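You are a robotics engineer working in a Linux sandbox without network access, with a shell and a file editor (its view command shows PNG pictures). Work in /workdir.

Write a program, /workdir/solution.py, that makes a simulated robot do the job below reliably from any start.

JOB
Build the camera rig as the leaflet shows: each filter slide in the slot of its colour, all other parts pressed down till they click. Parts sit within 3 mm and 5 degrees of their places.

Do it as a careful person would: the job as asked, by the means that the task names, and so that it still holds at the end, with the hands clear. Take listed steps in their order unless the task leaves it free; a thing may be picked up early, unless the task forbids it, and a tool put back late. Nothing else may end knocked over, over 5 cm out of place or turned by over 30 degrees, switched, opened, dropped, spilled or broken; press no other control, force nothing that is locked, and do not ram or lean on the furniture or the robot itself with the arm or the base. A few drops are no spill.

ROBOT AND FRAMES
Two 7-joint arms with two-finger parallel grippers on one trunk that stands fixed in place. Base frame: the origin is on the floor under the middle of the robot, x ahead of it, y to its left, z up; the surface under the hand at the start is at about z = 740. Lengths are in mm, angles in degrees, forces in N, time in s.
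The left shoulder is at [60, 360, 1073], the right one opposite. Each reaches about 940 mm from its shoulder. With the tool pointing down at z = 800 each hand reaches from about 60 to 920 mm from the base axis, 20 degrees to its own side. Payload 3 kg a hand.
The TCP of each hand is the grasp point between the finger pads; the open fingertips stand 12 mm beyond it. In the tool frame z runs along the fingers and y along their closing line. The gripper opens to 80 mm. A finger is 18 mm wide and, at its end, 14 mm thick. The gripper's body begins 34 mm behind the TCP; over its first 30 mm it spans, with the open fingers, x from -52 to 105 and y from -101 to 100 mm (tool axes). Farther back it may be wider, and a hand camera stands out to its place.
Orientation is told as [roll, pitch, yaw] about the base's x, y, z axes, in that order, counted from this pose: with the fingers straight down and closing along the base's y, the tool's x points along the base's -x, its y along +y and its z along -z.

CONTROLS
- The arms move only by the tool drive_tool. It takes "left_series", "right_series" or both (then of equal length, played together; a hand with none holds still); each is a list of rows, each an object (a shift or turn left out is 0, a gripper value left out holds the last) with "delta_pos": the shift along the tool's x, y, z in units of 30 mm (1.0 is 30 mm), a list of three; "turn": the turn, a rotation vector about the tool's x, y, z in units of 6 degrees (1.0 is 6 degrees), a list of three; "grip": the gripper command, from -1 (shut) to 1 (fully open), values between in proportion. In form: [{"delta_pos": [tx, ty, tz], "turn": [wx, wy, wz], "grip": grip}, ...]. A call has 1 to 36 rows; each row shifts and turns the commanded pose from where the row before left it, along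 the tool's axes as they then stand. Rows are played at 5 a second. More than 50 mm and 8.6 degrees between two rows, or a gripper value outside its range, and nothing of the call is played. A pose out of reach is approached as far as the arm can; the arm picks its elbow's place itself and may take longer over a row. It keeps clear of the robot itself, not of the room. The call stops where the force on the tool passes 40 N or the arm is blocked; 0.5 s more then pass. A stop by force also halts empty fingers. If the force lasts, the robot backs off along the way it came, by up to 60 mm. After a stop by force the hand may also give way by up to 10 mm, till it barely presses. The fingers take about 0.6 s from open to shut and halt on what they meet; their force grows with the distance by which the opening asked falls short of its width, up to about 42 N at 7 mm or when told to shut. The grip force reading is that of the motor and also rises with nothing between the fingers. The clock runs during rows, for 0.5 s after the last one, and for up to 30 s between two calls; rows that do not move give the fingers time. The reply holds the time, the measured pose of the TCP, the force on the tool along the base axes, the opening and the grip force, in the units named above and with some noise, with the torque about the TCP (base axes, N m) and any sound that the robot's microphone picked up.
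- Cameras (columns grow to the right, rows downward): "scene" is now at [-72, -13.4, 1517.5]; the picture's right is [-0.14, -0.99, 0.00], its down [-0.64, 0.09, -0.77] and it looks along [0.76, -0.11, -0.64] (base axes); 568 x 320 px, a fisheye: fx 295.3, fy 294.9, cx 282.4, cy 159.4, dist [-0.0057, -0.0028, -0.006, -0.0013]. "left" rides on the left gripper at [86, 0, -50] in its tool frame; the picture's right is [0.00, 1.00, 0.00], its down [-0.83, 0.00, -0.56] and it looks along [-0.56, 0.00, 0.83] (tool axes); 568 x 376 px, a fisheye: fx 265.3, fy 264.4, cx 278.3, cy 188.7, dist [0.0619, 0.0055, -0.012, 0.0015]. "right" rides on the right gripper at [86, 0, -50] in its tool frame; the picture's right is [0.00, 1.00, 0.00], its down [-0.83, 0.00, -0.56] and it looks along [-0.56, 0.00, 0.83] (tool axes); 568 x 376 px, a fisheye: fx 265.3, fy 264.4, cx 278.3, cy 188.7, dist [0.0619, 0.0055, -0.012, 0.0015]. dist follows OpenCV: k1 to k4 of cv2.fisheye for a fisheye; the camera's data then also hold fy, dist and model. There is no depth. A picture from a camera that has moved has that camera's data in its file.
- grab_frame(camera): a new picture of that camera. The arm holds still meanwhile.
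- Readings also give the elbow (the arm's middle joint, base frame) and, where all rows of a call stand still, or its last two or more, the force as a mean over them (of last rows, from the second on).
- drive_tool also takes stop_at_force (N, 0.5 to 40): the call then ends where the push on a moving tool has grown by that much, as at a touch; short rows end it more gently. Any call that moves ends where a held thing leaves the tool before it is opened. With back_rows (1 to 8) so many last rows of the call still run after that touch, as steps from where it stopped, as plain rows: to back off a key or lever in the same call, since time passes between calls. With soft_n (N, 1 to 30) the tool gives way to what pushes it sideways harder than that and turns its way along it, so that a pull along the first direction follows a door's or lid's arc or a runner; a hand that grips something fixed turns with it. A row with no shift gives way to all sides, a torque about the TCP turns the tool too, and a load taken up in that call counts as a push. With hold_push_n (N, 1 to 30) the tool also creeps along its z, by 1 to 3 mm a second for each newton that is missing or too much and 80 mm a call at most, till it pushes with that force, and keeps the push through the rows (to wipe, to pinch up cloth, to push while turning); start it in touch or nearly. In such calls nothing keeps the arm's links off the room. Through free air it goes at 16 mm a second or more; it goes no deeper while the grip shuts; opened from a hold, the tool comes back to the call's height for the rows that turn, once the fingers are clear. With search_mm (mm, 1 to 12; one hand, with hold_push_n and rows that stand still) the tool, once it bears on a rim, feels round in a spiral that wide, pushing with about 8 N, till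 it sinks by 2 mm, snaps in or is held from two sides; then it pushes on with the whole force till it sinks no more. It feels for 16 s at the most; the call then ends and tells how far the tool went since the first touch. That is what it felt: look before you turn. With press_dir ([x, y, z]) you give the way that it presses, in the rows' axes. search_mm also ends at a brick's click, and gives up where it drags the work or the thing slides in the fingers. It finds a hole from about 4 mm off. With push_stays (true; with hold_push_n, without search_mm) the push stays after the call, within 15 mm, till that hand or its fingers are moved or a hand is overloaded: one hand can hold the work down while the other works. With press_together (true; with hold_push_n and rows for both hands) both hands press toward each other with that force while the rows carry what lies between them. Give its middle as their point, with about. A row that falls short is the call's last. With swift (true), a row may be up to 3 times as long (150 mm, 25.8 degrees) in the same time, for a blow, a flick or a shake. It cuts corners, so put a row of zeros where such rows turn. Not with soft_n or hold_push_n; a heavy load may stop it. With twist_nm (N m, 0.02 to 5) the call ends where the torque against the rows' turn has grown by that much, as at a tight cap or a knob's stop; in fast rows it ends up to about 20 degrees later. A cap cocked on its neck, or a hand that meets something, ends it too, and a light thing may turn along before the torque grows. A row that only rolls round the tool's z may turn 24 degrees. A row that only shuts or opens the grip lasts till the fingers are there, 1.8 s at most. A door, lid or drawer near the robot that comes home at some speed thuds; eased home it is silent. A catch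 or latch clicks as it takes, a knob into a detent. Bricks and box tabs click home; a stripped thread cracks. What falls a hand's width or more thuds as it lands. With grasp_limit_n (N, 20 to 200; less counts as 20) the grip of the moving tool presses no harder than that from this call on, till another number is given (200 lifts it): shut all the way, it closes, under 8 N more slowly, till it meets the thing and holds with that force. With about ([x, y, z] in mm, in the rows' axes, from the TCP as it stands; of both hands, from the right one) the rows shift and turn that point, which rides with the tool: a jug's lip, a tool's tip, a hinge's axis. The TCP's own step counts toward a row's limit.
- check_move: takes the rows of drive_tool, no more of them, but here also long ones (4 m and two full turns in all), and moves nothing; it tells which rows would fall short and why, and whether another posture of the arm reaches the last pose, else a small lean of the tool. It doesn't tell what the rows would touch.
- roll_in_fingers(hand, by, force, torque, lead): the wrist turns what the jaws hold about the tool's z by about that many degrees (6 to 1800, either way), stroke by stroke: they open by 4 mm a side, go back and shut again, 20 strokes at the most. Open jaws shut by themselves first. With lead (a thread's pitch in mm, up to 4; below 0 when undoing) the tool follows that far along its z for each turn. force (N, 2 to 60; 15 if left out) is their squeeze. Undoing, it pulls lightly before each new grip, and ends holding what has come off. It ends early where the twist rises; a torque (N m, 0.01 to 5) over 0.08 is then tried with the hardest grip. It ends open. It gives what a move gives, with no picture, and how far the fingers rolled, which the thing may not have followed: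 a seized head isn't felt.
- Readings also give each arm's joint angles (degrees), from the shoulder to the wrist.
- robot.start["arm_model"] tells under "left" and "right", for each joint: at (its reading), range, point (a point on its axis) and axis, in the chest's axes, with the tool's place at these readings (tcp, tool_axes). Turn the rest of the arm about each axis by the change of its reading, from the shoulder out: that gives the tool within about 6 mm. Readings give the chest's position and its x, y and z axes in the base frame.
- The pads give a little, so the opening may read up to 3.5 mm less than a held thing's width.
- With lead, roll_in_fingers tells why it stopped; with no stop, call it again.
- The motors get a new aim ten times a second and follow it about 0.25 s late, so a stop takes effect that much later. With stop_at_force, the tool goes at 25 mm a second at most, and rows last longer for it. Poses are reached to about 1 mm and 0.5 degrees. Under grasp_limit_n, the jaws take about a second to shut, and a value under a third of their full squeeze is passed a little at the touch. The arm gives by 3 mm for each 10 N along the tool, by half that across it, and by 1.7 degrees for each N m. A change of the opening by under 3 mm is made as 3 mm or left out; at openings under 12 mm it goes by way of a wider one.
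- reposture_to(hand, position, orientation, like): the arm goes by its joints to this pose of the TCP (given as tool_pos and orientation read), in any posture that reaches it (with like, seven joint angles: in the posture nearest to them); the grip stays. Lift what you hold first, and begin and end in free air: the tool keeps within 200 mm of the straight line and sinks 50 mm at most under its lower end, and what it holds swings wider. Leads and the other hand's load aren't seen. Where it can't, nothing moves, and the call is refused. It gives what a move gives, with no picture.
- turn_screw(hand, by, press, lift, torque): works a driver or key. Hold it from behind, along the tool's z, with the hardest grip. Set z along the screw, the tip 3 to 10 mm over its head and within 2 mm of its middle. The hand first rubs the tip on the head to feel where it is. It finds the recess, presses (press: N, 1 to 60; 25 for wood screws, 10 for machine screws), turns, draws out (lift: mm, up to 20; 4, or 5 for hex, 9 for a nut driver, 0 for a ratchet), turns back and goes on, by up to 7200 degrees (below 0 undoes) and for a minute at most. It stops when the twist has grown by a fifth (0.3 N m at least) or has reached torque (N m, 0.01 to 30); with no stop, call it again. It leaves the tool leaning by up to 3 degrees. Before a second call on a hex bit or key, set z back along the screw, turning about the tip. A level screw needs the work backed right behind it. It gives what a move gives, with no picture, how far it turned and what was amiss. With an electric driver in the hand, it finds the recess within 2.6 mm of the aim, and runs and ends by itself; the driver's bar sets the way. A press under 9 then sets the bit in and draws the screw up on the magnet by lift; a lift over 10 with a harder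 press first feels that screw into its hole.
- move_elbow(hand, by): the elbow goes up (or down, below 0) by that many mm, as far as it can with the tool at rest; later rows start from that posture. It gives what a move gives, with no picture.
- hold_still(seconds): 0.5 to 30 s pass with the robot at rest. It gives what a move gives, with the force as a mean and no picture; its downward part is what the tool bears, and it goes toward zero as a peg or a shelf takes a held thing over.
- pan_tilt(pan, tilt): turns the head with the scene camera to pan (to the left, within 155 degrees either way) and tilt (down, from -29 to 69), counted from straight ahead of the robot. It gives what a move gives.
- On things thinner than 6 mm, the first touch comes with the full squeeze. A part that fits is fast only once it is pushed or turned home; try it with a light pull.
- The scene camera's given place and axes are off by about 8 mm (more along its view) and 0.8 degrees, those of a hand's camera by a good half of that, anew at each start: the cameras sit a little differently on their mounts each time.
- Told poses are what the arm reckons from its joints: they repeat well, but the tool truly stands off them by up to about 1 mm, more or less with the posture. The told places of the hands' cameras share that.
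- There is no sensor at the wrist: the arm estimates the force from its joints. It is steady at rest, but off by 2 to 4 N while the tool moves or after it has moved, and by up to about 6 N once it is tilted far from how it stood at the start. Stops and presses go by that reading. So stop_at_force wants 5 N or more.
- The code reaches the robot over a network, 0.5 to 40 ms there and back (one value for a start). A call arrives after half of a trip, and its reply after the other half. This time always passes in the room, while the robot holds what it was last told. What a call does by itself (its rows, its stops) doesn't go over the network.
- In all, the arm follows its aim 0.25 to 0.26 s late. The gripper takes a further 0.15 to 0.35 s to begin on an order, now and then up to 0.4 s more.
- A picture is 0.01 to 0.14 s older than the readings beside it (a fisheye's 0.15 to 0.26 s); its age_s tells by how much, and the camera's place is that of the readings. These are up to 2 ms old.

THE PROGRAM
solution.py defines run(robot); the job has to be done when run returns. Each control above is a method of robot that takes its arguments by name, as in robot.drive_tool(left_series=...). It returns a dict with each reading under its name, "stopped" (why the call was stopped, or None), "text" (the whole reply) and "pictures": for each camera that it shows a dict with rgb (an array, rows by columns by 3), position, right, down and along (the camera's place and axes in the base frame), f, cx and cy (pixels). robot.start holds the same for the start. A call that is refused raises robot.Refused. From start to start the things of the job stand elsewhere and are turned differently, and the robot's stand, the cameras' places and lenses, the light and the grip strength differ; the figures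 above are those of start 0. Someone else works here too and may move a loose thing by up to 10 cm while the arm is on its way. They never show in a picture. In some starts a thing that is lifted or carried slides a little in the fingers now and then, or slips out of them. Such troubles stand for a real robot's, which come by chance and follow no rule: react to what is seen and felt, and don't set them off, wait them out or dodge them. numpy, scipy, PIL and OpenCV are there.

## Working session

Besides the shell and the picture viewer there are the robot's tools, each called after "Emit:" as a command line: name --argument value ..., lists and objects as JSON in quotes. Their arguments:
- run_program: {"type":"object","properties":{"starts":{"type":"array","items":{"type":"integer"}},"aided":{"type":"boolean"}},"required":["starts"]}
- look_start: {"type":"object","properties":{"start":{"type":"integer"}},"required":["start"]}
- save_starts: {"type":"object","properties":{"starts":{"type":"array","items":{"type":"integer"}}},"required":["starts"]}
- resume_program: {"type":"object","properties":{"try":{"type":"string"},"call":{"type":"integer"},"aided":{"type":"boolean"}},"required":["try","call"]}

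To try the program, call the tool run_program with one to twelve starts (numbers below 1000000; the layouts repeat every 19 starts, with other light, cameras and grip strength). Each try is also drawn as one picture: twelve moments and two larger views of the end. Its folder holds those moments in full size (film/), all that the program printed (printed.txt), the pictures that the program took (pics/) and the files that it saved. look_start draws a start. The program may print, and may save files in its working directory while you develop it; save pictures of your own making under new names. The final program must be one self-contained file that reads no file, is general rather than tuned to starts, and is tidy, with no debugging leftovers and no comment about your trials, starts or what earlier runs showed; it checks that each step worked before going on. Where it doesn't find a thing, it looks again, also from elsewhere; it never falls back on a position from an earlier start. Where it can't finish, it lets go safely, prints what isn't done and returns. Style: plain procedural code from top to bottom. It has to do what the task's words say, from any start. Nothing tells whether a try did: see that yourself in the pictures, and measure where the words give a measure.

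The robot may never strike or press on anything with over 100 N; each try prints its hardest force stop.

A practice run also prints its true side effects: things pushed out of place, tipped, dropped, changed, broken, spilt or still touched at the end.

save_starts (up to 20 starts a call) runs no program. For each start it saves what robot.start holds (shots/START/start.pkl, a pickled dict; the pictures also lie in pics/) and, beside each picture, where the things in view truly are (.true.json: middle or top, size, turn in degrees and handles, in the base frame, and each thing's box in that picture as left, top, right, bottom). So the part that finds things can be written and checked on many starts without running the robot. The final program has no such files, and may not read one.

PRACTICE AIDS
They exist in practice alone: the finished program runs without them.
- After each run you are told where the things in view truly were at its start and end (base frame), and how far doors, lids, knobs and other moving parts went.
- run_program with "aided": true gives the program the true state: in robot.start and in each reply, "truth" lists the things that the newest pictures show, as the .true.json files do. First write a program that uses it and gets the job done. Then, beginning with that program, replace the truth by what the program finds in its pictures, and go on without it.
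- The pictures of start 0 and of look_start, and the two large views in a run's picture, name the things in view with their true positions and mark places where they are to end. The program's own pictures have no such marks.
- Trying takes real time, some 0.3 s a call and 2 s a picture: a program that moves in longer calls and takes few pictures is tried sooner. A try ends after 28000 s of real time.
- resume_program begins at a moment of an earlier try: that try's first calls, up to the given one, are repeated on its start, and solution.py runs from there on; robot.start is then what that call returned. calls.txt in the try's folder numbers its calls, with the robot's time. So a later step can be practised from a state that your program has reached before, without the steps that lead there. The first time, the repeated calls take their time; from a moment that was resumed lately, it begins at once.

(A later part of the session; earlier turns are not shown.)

```bash
cd /workdir && cat src/d_arms.py
```

```text
# ---------------------------------------------------------------- the arms

SHOULDERS = {"left": np.array([60, 360, 1073.0]), "right": np.array([60, -360, 1073.0])}
SIGNS = {"left": np.array([-1, 1, -1, 1, -1, 1, -1.0]), "right": np.ones(7)}
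LOWEST = np.array([-164, -99, -164, 22, -164, -33, -209.0])
HIGHEST = np.array([164, 99, 164, 174, 164, 179, 119.0])
UPPER_ARM, FOREARM, WRIST = np.array([82.5, 0, 316]), np.array([-82.5, 0, 384]), np.array([-88, 0, 207.0])
DOWNWARD = np.diag([-1.0, 1, -1])
LENS = np.array([86.0, 0, -50])

# Balls (x, y, z, radius) that cover the upper arm, the elbow, the forearm, the wrist and the hand.
BALLS = [np.array(balls, float) for balls in (
    [(0, 0, 130, 75), (20, 0, 230, 70)],
    [(0, -50, 0, 62), (0, 50, 0, 62), (-82, 0, 90, 65)],
    [(0, 0, -210, 62), (0, -45, -150, 58), (0, 45, -150, 58), (0, -70, -75, 48), (0, 70, -75, 48),
     (0, -75, 0, 55), (0, 0, 0, 58), (0, 75, 0, 55)],
    [(-88, 0, -30, 55), (-88, 0, 30, 52)],
    [(0, -65, -140, 42), (0, 65, -130, 42), (0, 0, -135, 50), (0, -72, -72, 48), (0, -24, -72, 44),
     (0, 24, -72, 44), (0, 72, -72, 48), (94, 0, -68, 30), (-40, 0, -65, 28), (55, 0, -88, 18),
     (0, -46, -12, 26), (0, 46, -12, 26), (0, -16, -10, 24), (0, 16, -10, 24)])]
RADII = np.vstack(BALLS)[:, 3]
ARM_BALLS = len(RADII) - len(BALLS[-1])


def about(axis, angles):
    """Rotation matrices about a unit axis by an array of angles in radians."""
    cross = np.cross(np.eye(3), axis)
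    angles = np.asarray(angles)[..., None, None]
    return np.eye(3) + np.sin(angles) * cross + (1 - np.cos(angles)) * (cross @ cross)


def links(hand, joints):
    """Poses of the upper arm, the elbow, the forearm, the wrist and the tool."""
    a = np.moveaxis(np.radians(joints * SIGNS[hand]), -1, 0)
    upper = pose(SHOULDERS[hand], about(Z, a[0]) @ about(Y, a[1]) @ about(Z, a[2]))
    elbow = upper @ pose(UPPER_ARM, about(Y, a[3]))
    forearm = elbow @ pose(FOREARM, about(Z, a[4]))
    wrist = forearm @ pose(rotation=about(Y, a[5]))
    return upper, elbow, forearm, wrist, wrist @ pose(WRIST, about(Z, a[6]))


def balls_of(hand, joints):
    return np.concatenate([carry(frame, balls[:, :3]) for frame, balls in zip(links(hand, joints), BALLS)], -2)


def arm_of(hand, joints=None):
    """Centre and radius of each ball of an arm, as it stands or in all the given postures."""
    centres = balls_of(hand, joints_of(hand) if joints is None else joints)
    return np.c_[centres.reshape(-1, 3), np.resize(RADII, centres.size // 3)]


def postures(hand, tool):
    """Joint angles that put the tool at a pose: all branches, for a sweep of the last joint."""
    last = np.radians(np.arange(LOWEST[6] + 8, HIGHEST[6] - 7, 3.0)) * SIGNS[hand][6]
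    wrist = tool[:3, :3] @ about(Z, -last)
    reach = tool[:3, 3] - wrist @ WRIST - SHOULDERS[hand]
    cosine = (((reach ** 2).sum(1) - UPPER_ARM @ UPPER_ARM - FOREARM @ FOREARM)
              / (2 * np.linalg.norm(UPPER_ARM) * np.linalg.norm(FOREARM)))
    found = []
    with np.errstate(invalid="ignore"):
        bend = np.arccos(cosine) + np.arctan2(*UPPER_ARM[::2]) - np.arctan2(*FOREARM[::2])
        inner, outer = about(Y, -bend) @ UPPER_ARM + FOREARM, np.einsum("nij,ni->nj", wrist, reach)
        for side in (1, -1):
            nod = side * np.arccos(inner[:, 2] / np.hypot(*outer.T[::2])) - np.arctan2(*outer.T[::2])
            nod = (nod + 2) % (2 * np.pi) - 2
            turned = np.einsum("nij,nj->ni", about(Y, nod), outer)
            twist = np.angle((inner[:, 0] + 1j * inner[:, 1]) * (turned[:, 0] - 1j * turned[:, 1]))
            upper = wrist @ about(Y, -nod) @ about(Z, -twist) @ about(Y, -bend)
            for lean in (1, -1):
                found.append(np.c_[np.arctan2(lean * upper[:, 1, 2], lean * upper[:, 0, 2]),
                                   lean * np.arccos(upper[:, 2, 2]),
                                   np.arctan2(lean * upper[:, 2, 1], -lean * upper[:, 2, 0]), bend, twist, nod, last])
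    joints = np.degrees(np.vstack(found)) * SIGNS[hand]
    return joints[((joints > LOWEST + 7) & (joints < HIGHEST - 7)).all(1)]


def strain(hand, joints):
    """How awkward postures are: near a joint's end, or with the elbow low, far back or inward."""
    ends = np.maximum(1 - np.minimum(joints - LOWEST, HIGHEST - joints) / 35, 0)
    elbow = links(hand, joints)[1][..., :3, 3] - SHOULDERS[hand]
    inward = -elbow[..., 1] * np.sign(SHOULDERS[hand][1])
    return (3 * (ends ** 2).sum(-1) + ((330 - elbow[..., 2]) / 250) ** 2 + (joints[..., 0] / 120) ** 2
            + (np.maximum(inward - 130, 0) / 100) ** 2 + (np.minimum(elbow[..., 0], 0) / 100) ** 2)


def tool_of(hand):
    rotation = Rotation.from_euler("xyz", WORLD.state[hand + "_orientation"], degrees=True)
    return pose(WORLD.state[hand + "_tool_pos"], rotation.as_matrix() @ DOWNWARD)


def joints_of(hand):
    return np.array(WORLD.state[hand + "_joint angles"], float)


def width_of(hand):
    return WORLD.state[hand + "_grip_width"]


def bearing_of(hand, point):
    """The direction in which a point lies from a shoulder."""
    return np.degrees(np.arctan2(*(point - SHOULDERS[hand])[1::-1]))


def others(*left_out):
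    """Model and pose of each thing whose place is known."""
    return [(thing.model, thing.frame) for thing in WORLD.things
            if thing.frame is not None and all(thing is not one for one in left_out)]


def skin_of(scene):
    return cKDTree(np.vstack([[-1000 * Z]] + [carry(frame, model.skin) for model, frame in scene]))


def obstacles(*left_out):
    """Points on the skin of those things."""
    return skin_of(others(*left_out))


def obstacles_in_turn(part):
    """The obstacles as they stand when this part's turn has come."""
    return skin_of(others(part, *part.earlier)
                   + [(one.model, WORLD.stand.frame @ one.seat) for one in part.earlier if not one.built])


def arm_room(centres, radii, things, other_arm=None):
    """Least distance of each set of balls from the things and from the other arm's balls."""
    room = things.query(centres, distance_upper_bound=200)[0]
    if other_arm is not None:
        room = np.minimum(room, (np.linalg.norm(centres[..., None, :] - other_arm[:, :3], axis=-1)
                                 - other_arm[:, 3]).min(-1))
    return (room - radii).min(-1)


def hand_room(tool, opening, things):
    """Least distance of the gripper from the things and the table."""
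    gripper = gripper_of(round(opening))
    near = things.data[things.query_ball_point(carry(tool, -Z * 70), 190)]
    return min(gap(gripper, carry(inverse(tool), near)).min(initial=50),
               carry(tool, gripper.corners)[:, 2].min() - WORLD.table + 1.2)


def stance(hand, track, things, other_arm=None):
    """Cost and postures of the easiest way to follow a short track of tool poses, or None."""
    chain, cost = [], 0
    for tool in track:
        joints = postures(hand, tool)
        if not len(joints):
            return None
        if chain:
            change = np.abs(chain[-1][:, None] - joints).max(2)
            joints, cost = joints[change.argmin(1)], cost + np.maximum(change.min(1) - 22, 0) / 6
        chain.append(joints)
    chain = np.stack(chain, 1)
    cost = cost + strain(hand, chain).max(1) + np.abs(chain[:, 0] - joints_of(hand)).max(1) / 250
    best = np.argsort(cost)[:12]
    centres = balls_of(hand, chain[best])[..., :ARM_BALLS, :]
    room = np.minimum(arm_room(centres, RADII[:ARM_BALLS], things, other_arm),
                      (centres[..., 2] - RADII[:ARM_BALLS]).min(-1) - WORLD.table).min(1)
    cost = np.where(room > 15, cost[best] + np.maximum(45 - room, 0) / 20, np.inf)
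    return Record(cost=cost.min(), joints=chain[best[cost.argmin()]]) if cost.min() < 9 else None


def free_way(hand, goal, first_trial):
    """Postures through which an arm and its load come to the goal posture clear of everything."""
    start, part = joints_of(hand), WORLD.held[hand]
    things, other_arm = obstacles(part), arm_of(OTHER[hand])
    load = np.zeros((0, 3))
    if part:
        skin = part.model.skin
        load = carry(inverse(part.grasp.tool), skin[np.unique(np.round(skin / 25), axis=0, return_index=True)[1]])
    radii = np.r_[RADII, np.full(len(load), 12)]

    def room(joints):
        """Room from things and from the table; and for a load, from where it would be lost if it fell."""
        loaded = carry(links(hand, joints)[-1], load)
        centres = np.concatenate([balls_of(hand, joints), loaded], -2)
        columns = [arm_room(centres, radii, things, other_arm), (centres[..., 2] - radii).min(-1) - WORLD.table - 70]
        if part:
            middle = loaded.mean(1)
            columns += [inland(middle) - 70, WORLD.table + 350 - middle[:, 2],
                        770 - np.linalg.norm(middle[:, :2] - SHOULDERS[hand][:2], axis=1)]
        return np.stack(columns, 1)

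    at_start, at_goal = np.minimum(room(np.array([start, goal])) - 4, 35)
    share = np.linspace(0, 1, 49)[:, None]
    needed = np.minimum(np.minimum(at_start + 80 * share, at_goal + 80 * (1 - share)), 35)
    for trial in range(first_trial, 400):
        detour = RANDOM.normal(size=7) * np.array([15, 15, 15, 20, 20, 20, 8]) * min(trial / 40, 2)
        knots = [0, 1] if trial == 0 else [0, 0.5, 1] if trial % 2 else [0, 0.17, 0.83, 1]
        way = np.array([start + (goal - start) * knot + detour * (0 < knot < 1) for knot in knots])
        way[1:-1] = np.clip(way[1:-1], LOWEST + 10, HIGHEST - 10)
        if (room(np.stack([np.interp(share[:, 0], knots, angles) for angles in way.T], 1)) >= needed).all():
            return [joints for a, b in zip(way, way[1:])
                    for joints in np.linspace(a, b, int(np.abs(b - a).max() / 55) + 2)[1:]]
    raise NoWay(f"the {hand} arm finds no free way")


def call(method, **arguments):
    """One call to the robot; notes readings, clicks and where held parts are, and tells why it was stopped."""
    WORLD.state = getattr(WORLD.robot, method)(**arguments)
    WORLD.clicks += any(line.startswith("heard") and ("snap" in line or "click" in line)
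                        for line in WORLD.state["text"].splitlines())
    for hand, part in WORLD.held.items():
        if part and (width_of(hand) < 0.5 or "left the tool" in (WORLD.state["stopped"] or "")):
            WORLD.held[hand], part.frame = None, None
            raise Setback(f"the {part.name} has left the fingers")
        if part:
            part.frame = tool_of(hand) @ inverse(part.grasp.tool)
    return WORLD.state["stopped"]


def travel(hand, goal):
    """Goes through free air to a posture; by a wider way if the robot refuses one."""
    for first_trial in (0, 20, 40, 60):
        if np.abs(goal - joints_of(hand)).max() < 4:
            return
        try:
            for joints in free_way(hand, goal, first_trial):
                tool = links(hand, joints)[-1]
                angles = Rotation.from_matrix(tool[:3, :3] @ DOWNWARD).as_euler("xyz", degrees=True)
                if call("reposture_to", hand=hand, position=tool[:3, 3].tolist(), orientation=angles.tolist(),
                        like=joints.tolist()):
                    raise Setback(f"the {hand} arm was stopped on its way")
            return
        except WORLD.robot.Refused:
            continue
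    raise NoWay(f"the {hand} arm is refused its way")


def drive(hand, target, pace=25, pause=0, **options):
    """Goes straight to a pose, by pace a row, and waits there for some rows; tells why it was stopped."""
    start = tool_of(hand)
    shift, twist = target[:3, 3] - start[:3, 3], turn_of(start[:3, :3].T @ target[:3, :3])
    count = min(int(max(np.linalg.norm(shift) / pace, np.linalg.norm(twist) / 5)) + 1, 30)
    rows = [{"delta_pos": (shift @ start[:3, :3] @ turn(twist * i / count) / count / 30).tolist(),
             "turn": (twist / count / 6).tolist()} for i in range(count)]
    return call("drive_tool", **{hand + "_series": rows + [{}] * pause}, **options)


def shift(hand, step):
    """Shifts the commanded pose a little and waits; gives the force on the tool."""
    row = {"delta_pos": (step @ tool_of(hand)[:3, :3] / 30).tolist()}
    call("drive_tool", **{hand + "_series": [row, {}, {}]})
    return np.array(WORLD.state[hand + "_contact_force"])


def set_grip(hand, opening):
    call("drive_tool", **{hand + "_series": [{"grip": float(opening / 40 - 1)}, {}, {}]})


def park(hand):
    """Takes an arm out of the way, high up on its own side."""
    tool = pose([430, SHOULDERS[hand][1] * 1.3, WORLD.table + 380], DOWNWARD)
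    if apart(tool_of(hand), tool)[0] > 30:
        joints = postures(hand, tool)
        travel(hand, joints[(strain(hand, joints) + np.abs(joints - joints_of(hand)).max(1) / 250).argmin()])
```

```bash
cd /workdir && cat src/e_vision.py src/f_finding.py
```

```text
# ---------------------------------------------------------------- pictures

def project(view, points):
    """Pixels of points in a fisheye view."""
    local = (points - view.frame[:3, 3]) @ view.frame[:3, :3]
    side = np.hypot(local[..., 0], local[..., 1]) + 1e-9
    angle = np.arctan2(side, local[..., 2])
    bent = angle * np.polyval(view.bend, np.minimum(angle, 1.3) ** 2)
    return local[..., :2] * (bent / side)[..., None] * view.focal + view.centre


def rays_of(view, pixels):
    flat = (pixels - view.centre) / view.focal
    angle = bent = np.linalg.norm(flat, axis=-1, keepdims=True) + 1e-9
    for _ in range(5):
        angle = bent / np.polyval(view.bend, angle ** 2)
    return np.concatenate([flat / bent * np.sin(angle), np.cos(angle)], -1) @ view.frame[:3, :3].T


def sample(image, pixels):
    """Values of an image at a two-dimensional array of pixels; zero outside it."""
    return cv2.remap(image, pixels.astype(np.float32), None, cv2.INTER_LINEAR)


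def looks_of(colours):
    """How dark, orange, blue and green colours are; all about zero for the bare table."""
    level = colours.mean(-1, keepdims=True)
    hues = colours @ np.array([[0.71, -0.71, -0.41], [0, 0, 0.82], [-0.71, 0.71, -0.41]]) / (level + 0.15)
    return np.concatenate([np.clip((0.78 - level) / 0.42, 0, 1), np.clip((hues - 0.1) / 0.25, 0, 1.4)],
                          -1).astype(np.float32)


def lighting(rgb, valid):
    """The colour that the lit table has across a picture: a smooth fit to its bright pixels."""
    down, right = np.indices(valid.shape) / 250 - np.reshape(valid.shape, (2, 1, 1)) / 500
    terms = np.dstack([np.ones(valid.shape), down, right, down ** 2, down * right, right ** 2])
    pixels, basis = rgb[valid][::11], terms[valid][::11]
    level = np.log(pixels.min(1) + 1)
    weights = np.r_[np.percentile(level, 82), np.zeros(5)]
    for _ in range(3):
        lit = np.abs(level - basis @ weights - 0.02) < 0.15
        weights = np.linalg.solve(basis[lit].T @ basis[lit] + np.diag([1e-3] + [40] * 5), basis[lit].T @ level[lit])
    return (np.exp(terms @ weights)[..., None] * np.median(pixels[lit] / np.exp(basis[lit] @ weights)[:, None], 0))


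def robot_mask(view, hand, shape):
    """Pixels that show the grippers or the other arm."""
    rays = rays_of(view, np.indices((shape[1] // 4, shape[0] // 4)).T.reshape(-1, 2) * 4 + 1.5)
    eye = view.frame[:3, 3]
    grippers = [(gripper_of(round(width_of(one)), False), tool_of(one)) for one in HANDS]
    hidden = np.isfinite(render(grippers, eye, rays)[0])
    centres = balls_of(OTHER[hand], joints_of(OTHER[hand]))[:ARM_BALLS] - eye
    ahead = np.maximum(rays @ centres.T, 0)
    hidden |= ((centres ** 2).sum(1) - ahead ** 2 < RADII[:ARM_BALLS] ** 2).any(1)
    hidden = cv2.dilate(hidden.reshape(shape[0] // 4, -1).astype(np.uint8), np.ones((3, 3)))
    return cv2.resize(hidden, shape[::-1], interpolation=cv2.INTER_NEAREST) > 0


def view_of(picture, hand):
    """A picture with its camera's pose, scaled so that the lit table is about 1 in each colour."""
    rgb = np.asarray(picture["rgb"], np.float32)
    axes = np.array([picture["right"], picture["down"], picture["along"]]).T
    view = Record(hand=hand, told=pose(carry(tool_of(hand), LENS), Rotation.from_matrix(axes).as_matrix()),
                  focal=np.array([picture["f"], picture["fy"]]), centre=np.array([picture["cx"], picture["cy"]]),
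                  bend=np.r_[picture["dist"][::-1], 1])
    remount(view)
    rows, columns = np.indices(rgb.shape[:2])
    valid = np.hypot(columns - view.centre[0], rows - view.centre[1]) < 1.08 * view.focal[0]
    valid[:2] = valid[-2:] = valid[:, :2] = valid[:, -2:] = False
    valid &= ~robot_mask(view, hand, rgb.shape[:2])
    view.valid = valid.astype(np.float32)
    view.smooth = cv2.GaussianBlur(np.float32(rgb / np.maximum(lighting(rgb, valid), 20)), (0, 0), 0.7)
    view.looks = looks_of(view.smooth) * view.valid[..., None]
    return view


def remount(view):
    """Corrects a view's pose by how its camera sits on the hand."""
    offset = WORLD.mounts[view.hand]
    view.frame = view.told @ pose(offset[:3], turn(offset[3:]))


def look(hand):
    return view_of(WORLD.robot.grab_frame(camera=hand)["pictures"][hand], hand)


def render(scene, origin, rays):
    """Depth and colour along rays into a list of (model, pose); the table's colour where none is met."""
    depth, colour = np.full(len(rays), np.inf), np.ones((len(rays), 3))
    for model, frame in scene:
        hit, paint = cast(model, frame, origin, rays)
        nearer = hit < depth
        depth[nearer], colour[nearer] = hit[nearer], paint[nearer]
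    return depth, colour


def visible_edges(model, frame, view, scene):
    """Points on the edges that the view should show, with the colour step across each."""
    eye, rotation = view.frame[:3, 3], frame[:3, :3]
    sight = unit(model.core - carry(inverse(frame), eye))
    facing = (model.sides * sight[:, None]).sum(2) < 0
    shown = facing & ~model.buried
    kept = np.flatnonzero(shown.any(1))
    first = shown[kept].argmax(1)
    near, far = model.sides[kept, first], model.sides[kept, 1 - first]
    crease, outline = shown[kept].all(1), ~facing[kept].all(1)
    across = unit(np.cross(model.along[kept], sight[kept]))
    across *= np.sign((across * (far - near * (far * near).sum(1, keepdims=True))).sum(1, keepdims=True))
    points = carry(frame, model.core[kept] + model.radius[kept] * np.where(outline[:, None], across, unit(near + far)))
    across, owner = across @ rotation.T, model.owner[kept]
    distance = np.linalg.norm(points - eye, axis=1)
    rays = unit(points + 0.001 * distance[:, None] * across - eye)
    depth, beyond = cast(model, frame, eye, rays, owner)
    other_depth, other_colour = render(scene, eye, rays)
    beyond = np.where((other_depth <= depth)[:, None], other_colour, beyond)
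    own = model.colours[model.first[owner]]
    inside = shade(own, near @ rotation[2])
    beyond = np.where(crease[:, None], shade(own, far @ rotation[2]), beyond)
    contrast = np.linalg.norm(beyond - inside, axis=1) / np.linalg.norm(beyond + inside, axis=1)
    pixels = project(view, points)
    tangent = project(view, points + model.along[kept] @ rotation.T) - pixels
    normal = unit(tangent[:, ::-1] * [1, -1])
    normal *= np.sign((normal * (project(view, points + across) - pixels)).sum(1, keepdims=True))
    good = (np.minimum(depth, other_depth) > distance - 1.0) & (contrast > 0.11) & (points[:, 2] > WORLD.table - 3)
    if good.any():
        good &= sample(view.valid, pixels[None])[0] > 0.99
    weight = np.minimum(contrast / 0.45, 1) * np.minimum(np.linalg.norm(tangent, axis=1) / 1.2, 1)
    return Record(points=points[good], pixels=pixels[good], normal=normal[good],
                  step=unit(beyond - inside)[good], weight=weight[good], contrast=contrast[good])


def edge_peaks(view, edges, reach):
    """Along each edge's normal, how strongly and exactly where the picture steps as expected."""
    steps = np.arange(-reach - 2, reach + 3)
    profile = sample(view.smooth, edges.pixels[:, None] + steps[:, None] * edges.normal[:, None])
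    level = np.linalg.norm(profile[:, 1:-1], axis=2)[:, 1:-1] + 0.25
    slope = ((profile[:, 2:] - profile[:, :-2]) * edges.step[:, None]).sum(2)
    before, here, after = slope[:, :-2], slope[:, 1:-1], slope[:, 2:]
    strength = np.clip(here / level / (0.45 * edges.contrast[:, None]) - 0.2, 0, 1) * (here >= before) * (here > after)
    return strength, steps[2:-2] + np.clip(0.5 * (after - before) / np.maximum(2 * here - before - after, 1e-6), -0.5, 0.5)


def edge_motion(view, edges, pivot):
    """Pixels that each edge moves along its normal for each mm and degree about the pivot."""
    shift = np.stack([((project(view, edges.points + 0.1 * axis) - edges.pixels) * edges.normal).sum(1) / 0.1
                      for axis in (X, Y, Z)], 1)
    return np.hstack([shift, np.radians(np.cross(edges.points - pivot, shift))])


def nearest_peak(strength, place, shift, width):
    """For each edge, the offset to its best peak near the shift and how well that one fits."""
    offset = place - shift[:, None]
    quality = strength / (1 + (offset / width) ** 2) ** 2
    best = quality.argmax(1)
    rows = np.arange(len(best))
    return offset[rows, best], quality[rows, best]


def edge_terms(model, frame, view, scene, pivot, reach):
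    """For the edges in a view: peaks, motion with the thing, motion with the camera, and weights."""
    edges = visible_edges(model, frame, view, scene)
    if not len(edges.points):
        return [np.zeros((0, n)) for n in (2 * reach + 1, 2 * reach + 1, 6, 6)] + [np.zeros(0)]
    with_camera = -edge_motion(view, edges, view.frame[:3, 3]) @ np.kron(np.eye(2), view.frame[:3, :3])
    return [*edge_peaks(view, edges, reach), edge_motion(view, edges, pivot), with_camera, edges.weight]


def leeway(shift, twist, axes=np.eye(3)):
    """Columns of the errors to be expected in a pose, along and about these axes."""
    return np.kron(np.eye(2), axes) * np.r_[shift, twist]


def best_step(strength, place, motion, weight, errors):
    """Among random steps within the leeway, the one that brings most edges near to peaks."""
    reach = strength.shape[1] // 2
    field = (strength[:, None] / (1 + ((np.arange(-reach, reach + 1)[:, None] - place[:, None]) / 2) ** 2)).max(2)
    field = np.pad(field * weight[:, None], ((0, 0), (1, 1)))
    best = np.zeros((1, 6))
    for scale in (1, 0.4, 0.15):
        trials = np.vstack([best, best[RANDOM.integers(len(best), size=600)] + scale * RANDOM.normal(size=(600, 6))])
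        shifts = np.clip(np.rint(trials @ errors.T @ motion.T).astype(int) + reach + 1, 0, 2 * reach + 2)
        score = field[np.arange(len(field)), shifts].sum(1) - 0.3 * (trials ** 2).sum(1)
        best = trials[np.argsort(-score)[:6]]
    return errors @ best[0]


def fit(thing, frame, views, errors, pivot=None):
    """The pose near a given one that puts a thing's edges on those in the views, and the share found."""
    scene, prior, total = others(thing), np.linalg.inv(errors @ errors.T), np.zeros(6)
    pivot = carry(frame, thing.model.middle) if pivot is None else pivot
    for reach, widths in ((18, (2.5, 2)), (6, (2, 1.5, 1.2)), (4, (1, 1))):
        terms = [edge_terms(thing.model, frame, view, scene, pivot + total[:3], reach) for view in views]
        strength, place, motion, _, weight = map(np.concatenate, zip(*terms))
        if weight.sum() < 12:
            return frame, 0.0
        step = best_step(strength, place, motion, weight, errors) if reach > 10 else np.zeros(6)
        for width in np.repeat(widths, 3):
            offset, quality = nearest_peak(strength, place, motion @ step, width)
            pull = motion.T * quality * weight * 0.5
            step += np.linalg.solve(pull @ motion + prior, pull @ offset - prior @ (total + step))
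        frame, total = nudge(frame, step, pivot + total[:3]), total + step
    return frame, quality @ weight / weight.sum()


def calibrate(things, views, errors, stages):
    """Finds how the cameras sit on the hands together with the poses of things, each within its errors."""
    prior = block_diag(*[np.linalg.inv(one @ one.T) for one in errors])
    total = np.zeros(len(prior))
    for reach, width in stages:
        normal, pulls = prior.copy(), -prior @ total
        for (index, thing), view in itertools.product(enumerate(things, 2), views):
            strength, place, motion, with_camera, weight = edge_terms(
                thing.model, thing.frame, view, others(thing), middle_of(thing), reach)
            shift = np.zeros(len(weight))
            if reach > 10 and weight.sum() > 30:
                shift = motion @ best_step(strength, place, motion, weight, leeway([6, 6, 6], [0.5, 0.5, 1]))
            offset, quality = nearest_peak(strength, place, shift, width)
            columns = np.r_[np.arange(6) + 6 * HANDS.index(view.hand), np.arange(6) + 6 * index]
            motion = np.c_[with_camera, motion]
            pull = motion.T * quality * weight * 0.2
            normal[np.ix_(columns, columns)] += pull @ motion
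            pulls[columns] += pull @ (offset + shift)
        steps = np.linalg.solve(normal, pulls).reshape(-1, 6)
        total += steps.ravel()
        for hand, step in zip(HANDS, steps):
            WORLD.mounts[hand] = WORLD.mounts[hand] + step
        for thing, step in zip(things, steps[2:]):
            thing.frame = nudge(thing.frame, step, middle_of(thing))
        for view in views:
            remount(view)


# ---------------------------------------------------------------- finding things

def level_grid(middle, cell, count):
    """A level square of points, count cells to each side of the middle."""
    return middle + np.insert(np.indices((2 * count + 1,) * 2).transpose(1, 2, 0) - count, 2, 0, 2) * cell


def seen_at(view, points, cell, scene):
    """A view's looks at a grid of points, and how far neither the robot nor the scene hides each."""
    eye, pixels = view.frame[:3, 3], project(view, points)
    blur = 0.35 * cell * view.focal[0] / np.linalg.norm(points.mean((0, 1)) - eye)
    hidden = np.isfinite(render(scene, eye, unit(points - eye).reshape(-1, 3))[0]).reshape(points.shape[:2])
    known = (sample(view.valid, pixels) > 0.99) & (cv2.dilate(hidden.astype(np.uint8), np.ones((3, 3))) == 0)
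    return sample(cv2.GaussianBlur(view.looks, (0, 0), blur), pixels) * known[..., None], known


def likeness(thing, frames, views, cells=30, shifts=0):
    """How like the views (0 to 1) a thing looks at each pose and each level shift; and those shifts."""
    model, cell, half = thing.model, thing.model.size / cells, int(1.4 * cells)
    points = level_grid(np.mean([carry(frame, model.middle) for frame in frames], 0), cell, half + shifts)
    inner = points[shifts:len(points) - shifts, shifts:len(points) - shifts]
    match, total, margin = 0, 1e-6, np.ones((cells // 4 * 2 + 1,) * 2)
    for view in views:
        seen, known = seen_at(view, points, cell, others(thing))
        seen, rays = seen * thing.telling, unit(inner - view.frame[:3, 3]).reshape(-1, 3)
        depth, colour = map(np.array, zip(*[cast(model, frame, view.frame[:3, 3], rays) for frame in frames]))
        inside = np.isfinite(depth).astype(np.float32)
        wanted = looks_of(colour) * thing.telling * inside[..., None]
        around = np.array([cv2.dilate(one.reshape(inner.shape[:2]), margin).ravel() for one in inside])
        layers = np.dstack([seen, 0.9 * known + 0.1, (seen ** 2).sum(2)]).astype(np.float32)
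        windows = sliding_window_view(layers, inner.shape[:2], (0, 1)).reshape(-1, 6, len(rays))
        match += 2 * wanted.transpose(0, 2, 1).reshape(len(frames), -1) @ windows[:, :4].reshape(len(windows), -1).T
        total += (wanted ** 2).sum(2) @ windows[:, 4].T + around @ windows[:, 5].T
    return match / total, level_grid(0, cell, shifts).reshape(-1, 3)


def views_on(point, size, views, count):
    """The views that show the surroundings of a point best."""
    def worth(view):
        sight = point - view.frame[:3, 3]
        shown = sample(view.valid, project(view, level_grid(point, size / 3, 3))).mean()
        return shown ** 2 * -unit(sight)[2] / np.linalg.norm(sight)

    ranked = sorted(views, key=worth, reverse=True)
    return [view for view in ranked[:count] if worth(view) > 0.2 * worth(ranked[0])]


def table_map(views):
    """A grid of points over the table, the mean looks of each, and whether any view shows it."""
    points = level_grid(np.array([700, 0, WORLD.table + 8]), 8.0, 95)
    marks, counts = 0, 0
    for view in views:
        seen, known = seen_at(view, points, 8.0, others())
        known &= unit(points - view.frame[:3, 3])[..., 2] < -0.5
        marks, counts = marks + np.linalg.norm(seen, axis=2) * known, counts + known
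    return points, marks / np.maximum(counts, 1), counts > 0


def outline_table(views):
    """Notes the table's outline: the hull of the largest bright patch."""
    points, marks, shown = table_map(views)
    labels = cv2.connectedComponents(cv2.erode(np.uint8(shown & (marks < 0.03) & (points[..., 0] < 1010)), np.ones((3, 3))))[1]
    WORLD.outline = ConvexHull(points[labels == np.bincount(labels[labels > 0]).argmax()][:, :2]).equations


def inland(points):
    """How far points lie within the table's outline."""
    return -(points[..., :2] @ WORLD.outline[:, :2].T + WORLD.outline[:, 2]).max(-1)


def blots(views):
    """Places on the table that look dark or coloured and belong to no known thing."""
    points, marks, _ = table_map(views)
    marks *= inland(points) > 0
    peaks = cv2.GaussianBlur(marks, (0, 0), 2.2) - cv2.GaussianBlur(marks, (0, 0), 10)
    found = []
    while peaks.max() > 0.12 and len(found) < 24:
        found.append(points.reshape(-1, 3)[peaks.argmax()])
        peaks[np.linalg.norm(points - found[-1], axis=2) < 60] = 0
    return found


def guesses_at(thing, views, place, count, step):
    """Likeness and pose for each way of resting near a place, by the views that show it best."""
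    shown = views_on(place, thing.model.size, views, count)
    frames = [pose([*place[:2], WORLD.table], turn(Z * yaw)) @ rest
              for rest in thing.rests for yaw in range(0, 360, step)]
    if not shown:
        return [(0, frames[0])]
    scores, shifts = likeness(thing, frames, shown, 12, 12)
    return [(score.max(), pose(shifts[score.argmax()]) @ frame) for score, frame in zip(scores, frames)]


def find(thing, views, places):
    """Looks for a thing resting near any of these places and, if it is there, notes its pose."""
    if len(places) > 3:
        places = sorted(places, key=lambda place: -max(score for score, _ in guesses_at(thing, views, place, 2, 40)))
    guesses = sorted((guess for place in places[:3] for guess in guesses_at(thing, views, place, 3, 12)),
                     key=lambda guess: -guess[0])
    tried, results, cell = [], [], thing.model.size / 12
    for score, frame in guesses:
        if len(tried) == 8 or score < max(guesses[0][0] - 0.14, 0.35):
            break
        if not any(same_pose(thing, frame, earlier, 3 * cell, 26) for earlier in tried):
            tried.append(frame)
            shown = views_on(carry(frame, thing.model.middle), thing.model.size, views, 4)
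            frame, support = fit(thing, frame, shown, leeway([0.6 * cell, 0.6 * cell, 3], [1.5, 1.5, 5]))
            results.append((likeness(thing, [frame], shown)[0].item() + support, frame))
    score, frame = max(results, key=lambda result: result[0], default=(0, None))
    if score > thing.sure:
        thing.frame = frame
    return score > thing.sure


def same_pose(thing, one, two, distance, angle):
    """Whether two poses of a thing are this near to each other, or its twin's is."""
    return any(np.all(np.array(apart(one, two @ pose(rotation=turn(Z * half)), thing.model.middle)) < (distance, angle))
               for half in ((0, 180) if thing.twin else (0,)))


def aimed(point, distance, bearing, dip):
    """The tool's pose whose camera looks at a point, clear of the fingers, along a bearing and down by dip."""
    tilt = turn(Z * bearing) @ turn(Y * (dip - 68))
    sight = turn(Z * bearing) @ turn(Y * dip) @ X
    return pose(point - distance * sight, tilt @ DOWNWARD) @ pose(-LENS)


def look_from(hand, tools, other_arm=None):
    """A view from the first of these poses that an empty hand reaches easily, or None."""
    things, refusals = obstacles(), 0
    other_arm = arm_of(OTHER[hand]) if other_arm is None else other_arm
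    for tool in tools:
        if WORLD.held[hand] or refusals == 6:
            break
        way = hand_room(tool, 80, things) > 30 and stance(hand, [tool], things, other_arm)
        if way and way.cost < 5 and arm_room(balls_of(hand, way.joints[0]), RADII, things, other_arm) > 25:
            try:
                travel(hand, way.joints[0])
            except NoWay:
                refusals += 1
                continue
            if width_of(hand) < 70:
                set_grip(hand, 80)
            drive(hand, tool, pause=2)
            return look(hand)
    return None


def look_around(hand, point, distance, bearings):
    """Views of a point from about these bearings, counted from the shoulder's."""
    views = [look_from(hand, [aimed(point, distance + farther, bearing_of(hand, point) + bearing * share, dip)
                              for farther in (0, 60, 140) for share in (1, 0.7, 0.4) for dip in (58, 70, 46)])
             for bearing in bearings]
    return [view for view in views if view]


def sweep(height):
    """Views of the whole table from above, by each hand over its own half."""
    views = []
    for hand, side in zip(HANDS, (1, -1)):
        park(OTHER[hand])
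        for x, y, bearing, dip in ((520, 400, 0, 80), (820, 330, 0, 72), (800, 40, -30, 70), (500, 100, -80, 76)):
            point = np.array([x, y * side, WORLD.table])
            views.append(look_from(hand, [aimed(point, height, bearing * side, dip - less) for less in (0, 8, 16)]))
    return [view for view in views if view]


def find_holder(views):
    """Fits the holder under the slides that stand in it."""
    holder = WORLD.holder
    frames = [part.frame @ pose([x, 0, -4.5]) for part in WORLD.parts for x in (-24, 24)
              if part.slide and part.frame is not None and abs(part.frame[2, 3] - WORLD.table - 4.5) < 8
              and part.frame[2, 2] > 0.95]
    fits = [fit(holder, frame, views_on(frame[:3, 3], 60, views, 4), leeway([2, 2, 1], [1, 1, 2])) for frame in frames]
    holder.frame = max(fits, key=lambda result: result[1], default=(holder.frame,))[0]


def find_missing(views):
    """Looks in these views for each thing whose place is not known: the stand, the slides, the large ones."""
    if WORLD.stand.frame is None:
        find(WORLD.stand, views, blots(views))
    for part in sorted(WORLD.parts, key=lambda part: (not part.slide, -part.model.size)):
        if part.frame is None and not part.built:
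            if not part.slide and WORLD.holder.frame is None:
                find_holder(views)
            find(part, views, blots(views))


def survey():
    """Finds the table, the stand and the leaflet, learns how the cameras sit, then finds the parts."""
    stand, leaflet, views = WORLD.stand, WORLD.leaflet, []
    for height in (450, 400, 520):
        views += sweep(height)
        outline_table(views)
        if all([thing.frame is not None or find(thing, views, blots(views)) for thing in (stand, leaflet)]):
            break
    if stand.frame is None:
        raise Setback("the stand is not to be seen")
    prints, leaflet.model = leaflet.model, model_of(easel_solids(), 8)
    for hand in HANDS[::-1]:
        park(OTHER[hand])
        views += look_around(hand, middle_of(stand), 300, (-80, 0, 80))
    calibrate([stand], views, [leeway([5] * 3, [0.6] * 3)] * 2 + [leeway([20] * 3, [3] * 3)],
              [(18, 2), (14, 2), (6, 2), (5, 1.5), (4, 1), (4, 1)])
    WORLD.table = stand.frame[2, 3]
    if leaflet.frame is not None:
        leaflet.frame = fit(altered(leaflet, model=prints), leaflet.frame, views, leeway([5, 5, 2], [0.5, 0.5, 1]))[0]
    find_missing(views)
```

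```bash
cd /workdir && cat src/g_planning.py
```

```text
# ---------------------------------------------------------------- planning

APPROACH = 90


def openings_for(part, tool, width):
    """The openings at which the gripper clears a part that is this wide between the fingers."""
    skin = carry(inverse(tool), part.model.skin)
    return [opening for opening in (min(round(width) + 22, 80), min(round(width) + 11, 80))
            if gap(gripper_of(opening), skin).min() > 2.5]


def grasps_of(part):
    """All ways to hold a part: the tool's pose in the part's frame, and the openings that clear the part."""
    if part.grasps is None:
        part.grasps = []
        for site, flip in itertools.product(part.sites, (1, -1)):
            lever = np.linalg.norm(np.cross(part.heart - site.point, site.axis))
            for angle in range(-min(site.fan, 165), site.fan + 1, 15):
                along, across = turn(site.axis * angle) @ site.toward, site.axis * flip
                for back in (0, 3):
                    tool = pose(site.point - back * along, np.c_[np.cross(across, along), across, along])
                    skin = carry(inverse(tool), part.model.skin) + np.array([[3, 0, -2], [-3, 0, -2]])[:, None]
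                    openings = openings_for(part, tool, site.width)
                    if openings and gap(gripper_of(round(site.width) + 4), skin).min() > 0.5:
                        part.grasps.append(Record(tool=tool, width=site.width, openings=openings, firm=site.firm,
                                                  exact=True, cost=site.cost + (lever / 40) ** 2 + back / 6))
                        break
    return part.grasps


def skewed_grasps(part):
    """Grasps turned about the upright. They reach farther, but serve only to fetch a resting part nearer."""
    found = []
    for grasp, skew in itertools.product(grasps_of(part), (-36, -24, -12, 12, 24, 36)):
        tool = nudge(grasp.tool, np.r_[0, 0, 0, part.frame[2, :3] * skew], grasp.tool[:3, 3])
        openings = part.frame[2] @ tool[:, 2] < -0.45 and openings_for(part, tool, grasp.width + abs(skew) / 2)
        if openings:
            found.append(altered(grasp, tool=tool, openings=openings, exact=False, cost=grasp.cost + 1 + abs(skew) / 18))
    return found


def hold_at(hand, frame, grasp, things, lift):
    """How well a hand can hold a part at a pose, come and go along its fingers, and lift it; or None."""
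    tool = frame @ grasp.tool
    if tool[2, 2] > -0.45:
        return None
    room, opening = max((min(hand_room(tool, opening, things), 9), opening) for opening in grasp.openings)
    way = room > 2.2 and stance(hand, [backed(tool, APPROACH), tool, raised(tool, lift)], things)
    if not way:
        return None
    cost = way.cost + grasp.cost + 4 * (1 + tool[2, 2]) + 3 / (room - 1) + 0.5 * (opening < grasp.width + 15)
    return Record(hand=hand, frame=frame, grasp=grasp, opening=opening, joints=way.joints, cost=cost)


def picks_of(part, grasps, things):
    """The holds in which a resting part can be taken; a grasp too deep for the table is made shallower."""
    found = []
    for grasp in grasps:
        tool = part.frame @ grasp.tool
        lowest = carry(tool, gripper_of(grasp.openings[-1]).corners)[:, 2].min() - WORLD.table
        lack = np.clip(1.3 - lowest, 0, 10.5)
        grasp = altered(grasp, tool=pose(lack * part.frame[2, :3]) @ grasp.tool, cost=grasp.cost + lack / 6)
        found += [hold_at(hand, part.frame, grasp, things, 60) for hand in HANDS]
    return sorted(filter(None, found), key=lambda hold: hold.cost)


def picks_in_turn(part):
    """The holds, good enough to carry a part, that are open when its turn has come."""
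    return [pick for pick in picks_of(part, grasps_of(part), obstacles_in_turn(part)) if pick.cost < 7]


def fingertips_on(part):
    """Ways to set the shut fingertips on the top of a part that lies flat, told as grasps."""
    top = carry(part.frame, part.model.corners)[:, 2].max()
    point = np.r_[carry(part.frame, part.heart)[:2], top - 2]
    return [Record(tool=inverse(part.frame) @ pose(point, turn(Z * bearing) @ turn(-Y * lean) @ turn(Z * 180) @ DOWNWARD)
                   @ pose([9, 0, -12]), width=0, openings=[0], exact=False, cost=0)
            for bearing in range(-60, 61, 15) for lean in (20, 30, 40) if top < WORLD.table + 28]


def hauls_of(part):
    """Holds with which to draw a resting part nearer over the table, each with its pull; the best first."""
    things, skin, found = obstacles(part), carry(part.frame, part.model.skin), []
    for hold in picks_of(part, grasps_of(part) + skewed_grasps(part) + fingertips_on(part), things)[:12]:
        tool = part.frame @ hold.grasp.tool
        for turned, length in itertools.product(range(-60, 61, 20), (40, 70, 100, 130)):
            pull = -length * turn(Z * (bearing_of(hold.hand, tool[:3, 3]) + turned)) @ X
            steps = np.linspace(0.15, 1, 6)[:, None] * pull
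            room = things.query(skin + steps[:, None])[0].min(1)
            if (room.min() > 6 and inland(skin + pull).min() > 40
                    and min(hand_room(pose(step + 6 * Z) @ tool, hold.opening, things) for step in steps) > 5
                    and stance(hold.hand, [tool, pose(pull / 2) @ tool, pose(pull) @ tool], things)):
                found.append(altered(hold, pull=pull, cost=hold.cost + 100 / room[-1]
                                     - length * np.cos(np.radians(turned)) / 40))
    return sorted(found, key=lambda hold: hold.cost)


def seats_of(part):
    """The poses in which a part is built in."""
    return [WORLD.stand.frame @ part.seat @ pose(rotation=turn(Z * half)) for half in (0, 180)[:1 + part.twin]]


def lift_of(part):
    """How high over its seat a part is clear of the whole rig."""
    return max([49] + [one.seat[2, 3] + one.model.corners[:, 2].max() for one in part.earlier]) - part.seat[2, 3] + 30


def between_hands(one, two):
    """Least distance between two grippers that hold one part."""
    return min(gap(gripper_of(a.opening), carry(inverse(a.grasp.tool) @ b.grasp.tool, gripper_of(b.opening).skin)).min()
               for a, b in ((one, two), (two, one)))


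def free_spots(part, radius):
    """Points of the table before the robot, the emptiest and most central first."""
    spots = level_grid(np.array([560, 0, WORLD.table]), 40.0, 8).reshape(-1, 3)
    room = np.minimum(cKDTree(obstacles(part).data[:, :2]).query(spots[:, :2])[0], inland(spots) - 40)
    cost = np.maximum(radius - room, 0) / 25 + ((spots - [520, 0, WORLD.table]) ** 2).sum(1) / 220 ** 2
    return [(spots[i], room[i]) for i in np.argsort(cost)]


def meeting_of(part, give, take, things):
    """A pose in the air, low over a free spot, at which a part passes well from one hold to the other; or None."""
    inward = [unit([0.25, -np.sign(SHOULDERS[hold.hand][1]) * 0.7, -0.67]) for hold in (give, take)]
    facing = Rotation.align_vectors(np.vstack([inward, X * 0.01]), [give.grasp.tool[:3, 2], take.grasp.tool[:3, 2],
                                                                    X * 0.01])[0].as_matrix()
    spots, found = free_spots(part, 90)[:12], []
    for trial in range(60):
        spot, height = spots[RANDOM.integers(len(spots))][0], RANDOM.uniform(110, 200 + 2 * trial)
        rotation = turn(RANDOM.normal(size=3) * [12, 30, 15] * min(trial / 10, 1.5)) @ facing
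        frame = pose(spot + Z * height, rotation) @ pose(-part.model.middle)
        ways, other_arm = [], None
        for hold in (give, take):
            tool = frame @ hold.grasp.tool
            way = hand_room(tool, 80, things) > 30 and stance(hold.hand, [tool, backed(tool, APPROACH)], things, other_arm)
            if way:
                ways.append(way)
                other_arm = arm_of(hold.hand, way.joints)
            else:
                break
        if len(ways) == 2 and things.query(carry(frame, part.model.corners))[0].min() > 40:
            found.append(Record(frame=frame, give=ways[0].joints[0], take=ways[1].joints[1],
                                cost=ways[0].cost + ways[1].cost + height / 150))
        if len(found) == 8:
            break
    return min(found, key=lambda meeting: meeting.cost, default=None)


def route(part, picks):
    """The best way from one of these holds to the part's seat, directly or by way of the other hand; or None."""
    things, seats, lift = obstacles_in_turn(part), seats_of(part), lift_of(part)
    pairs = [(pick, hold_at(pick.hand, seat, pick.grasp, things, lift)) for pick in picks for seat in seats
             if pick.grasp.firm]
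    for hand in {OTHER[pick.hand] for pick in picks}:
        settings = [hold_at(hand, seats[0], grasp, things, lift) for grasp in grasps_of(part) if grasp.firm]
        pairs += [(pick, setting) for pick in picks for setting in settings if pick.hand != hand]
    ranked = sorted(((pick.cost + setting.cost + 5 * (pick.hand != setting.hand), pick, setting)
                     for pick, setting in pairs if setting), key=lambda entry: entry[0])
    best, meetings = None, 0
    for cost, pick, setting in ranked:
        if best and (cost > best.cost - 0.3 or meetings > 8):
            break
        meeting = None
        if pick.hand != setting.hand:
            room = between_hands(pick, setting)
            cost += 12 / max(room, 1)
            if room < 5 or (best and cost > best.cost):
                continue
            meeting, meetings = meeting_of(part, pick, setting, things), meetings + 1
            cost += max(meeting.cost - 3, 0) if meeting else np.inf
        if cost < (best.cost if best else np.inf):
            best = Record(pick=pick, setting=setting, meeting=meeting, cost=cost)
    return best


def resting_place(part, hand):
    """The hold in which to put a held part on a free spot, so that it lies well for the rig; or None."""
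    things, holds = obstacles(part), []
    for (spot, room), rest, yaw in itertools.product(free_spots(part, 130)[:24:2], part.rests, range(0, 360, 30)):
        frame = pose(spot + 3 * Z, turn(Z * yaw)) @ rest
        tipping = np.degrees(np.arccos(min(frame[2, :3] @ part.frame[2, :3], 1)))
        if room > part.model.size + 10 and carry(rest, part.heart)[2] < 40 and (part.grasp.exact or tipping < 20):
            hold = hold_at(hand, frame, part.grasp, things, 60)
            holds += [altered(hold, cost=hold.cost + tipping / 30 + 150 / room)] if hold else []
    holds.sort(key=lambda hold: hold.cost + RANDOM.uniform(0, 1.5))
    for hold in holds[:12]:
        held_at, part.frame = part.frame, raised(hold.frame, -3)
        plan = route(part, picks_in_turn(part))
        part.frame, hold.cost = held_at, hold.cost + (plan.cost if plan else 50)
        if plan and plan.cost < 12:
            return hold
    return min(holds[:12], key=lambda hold: hold.cost, default=None)
```

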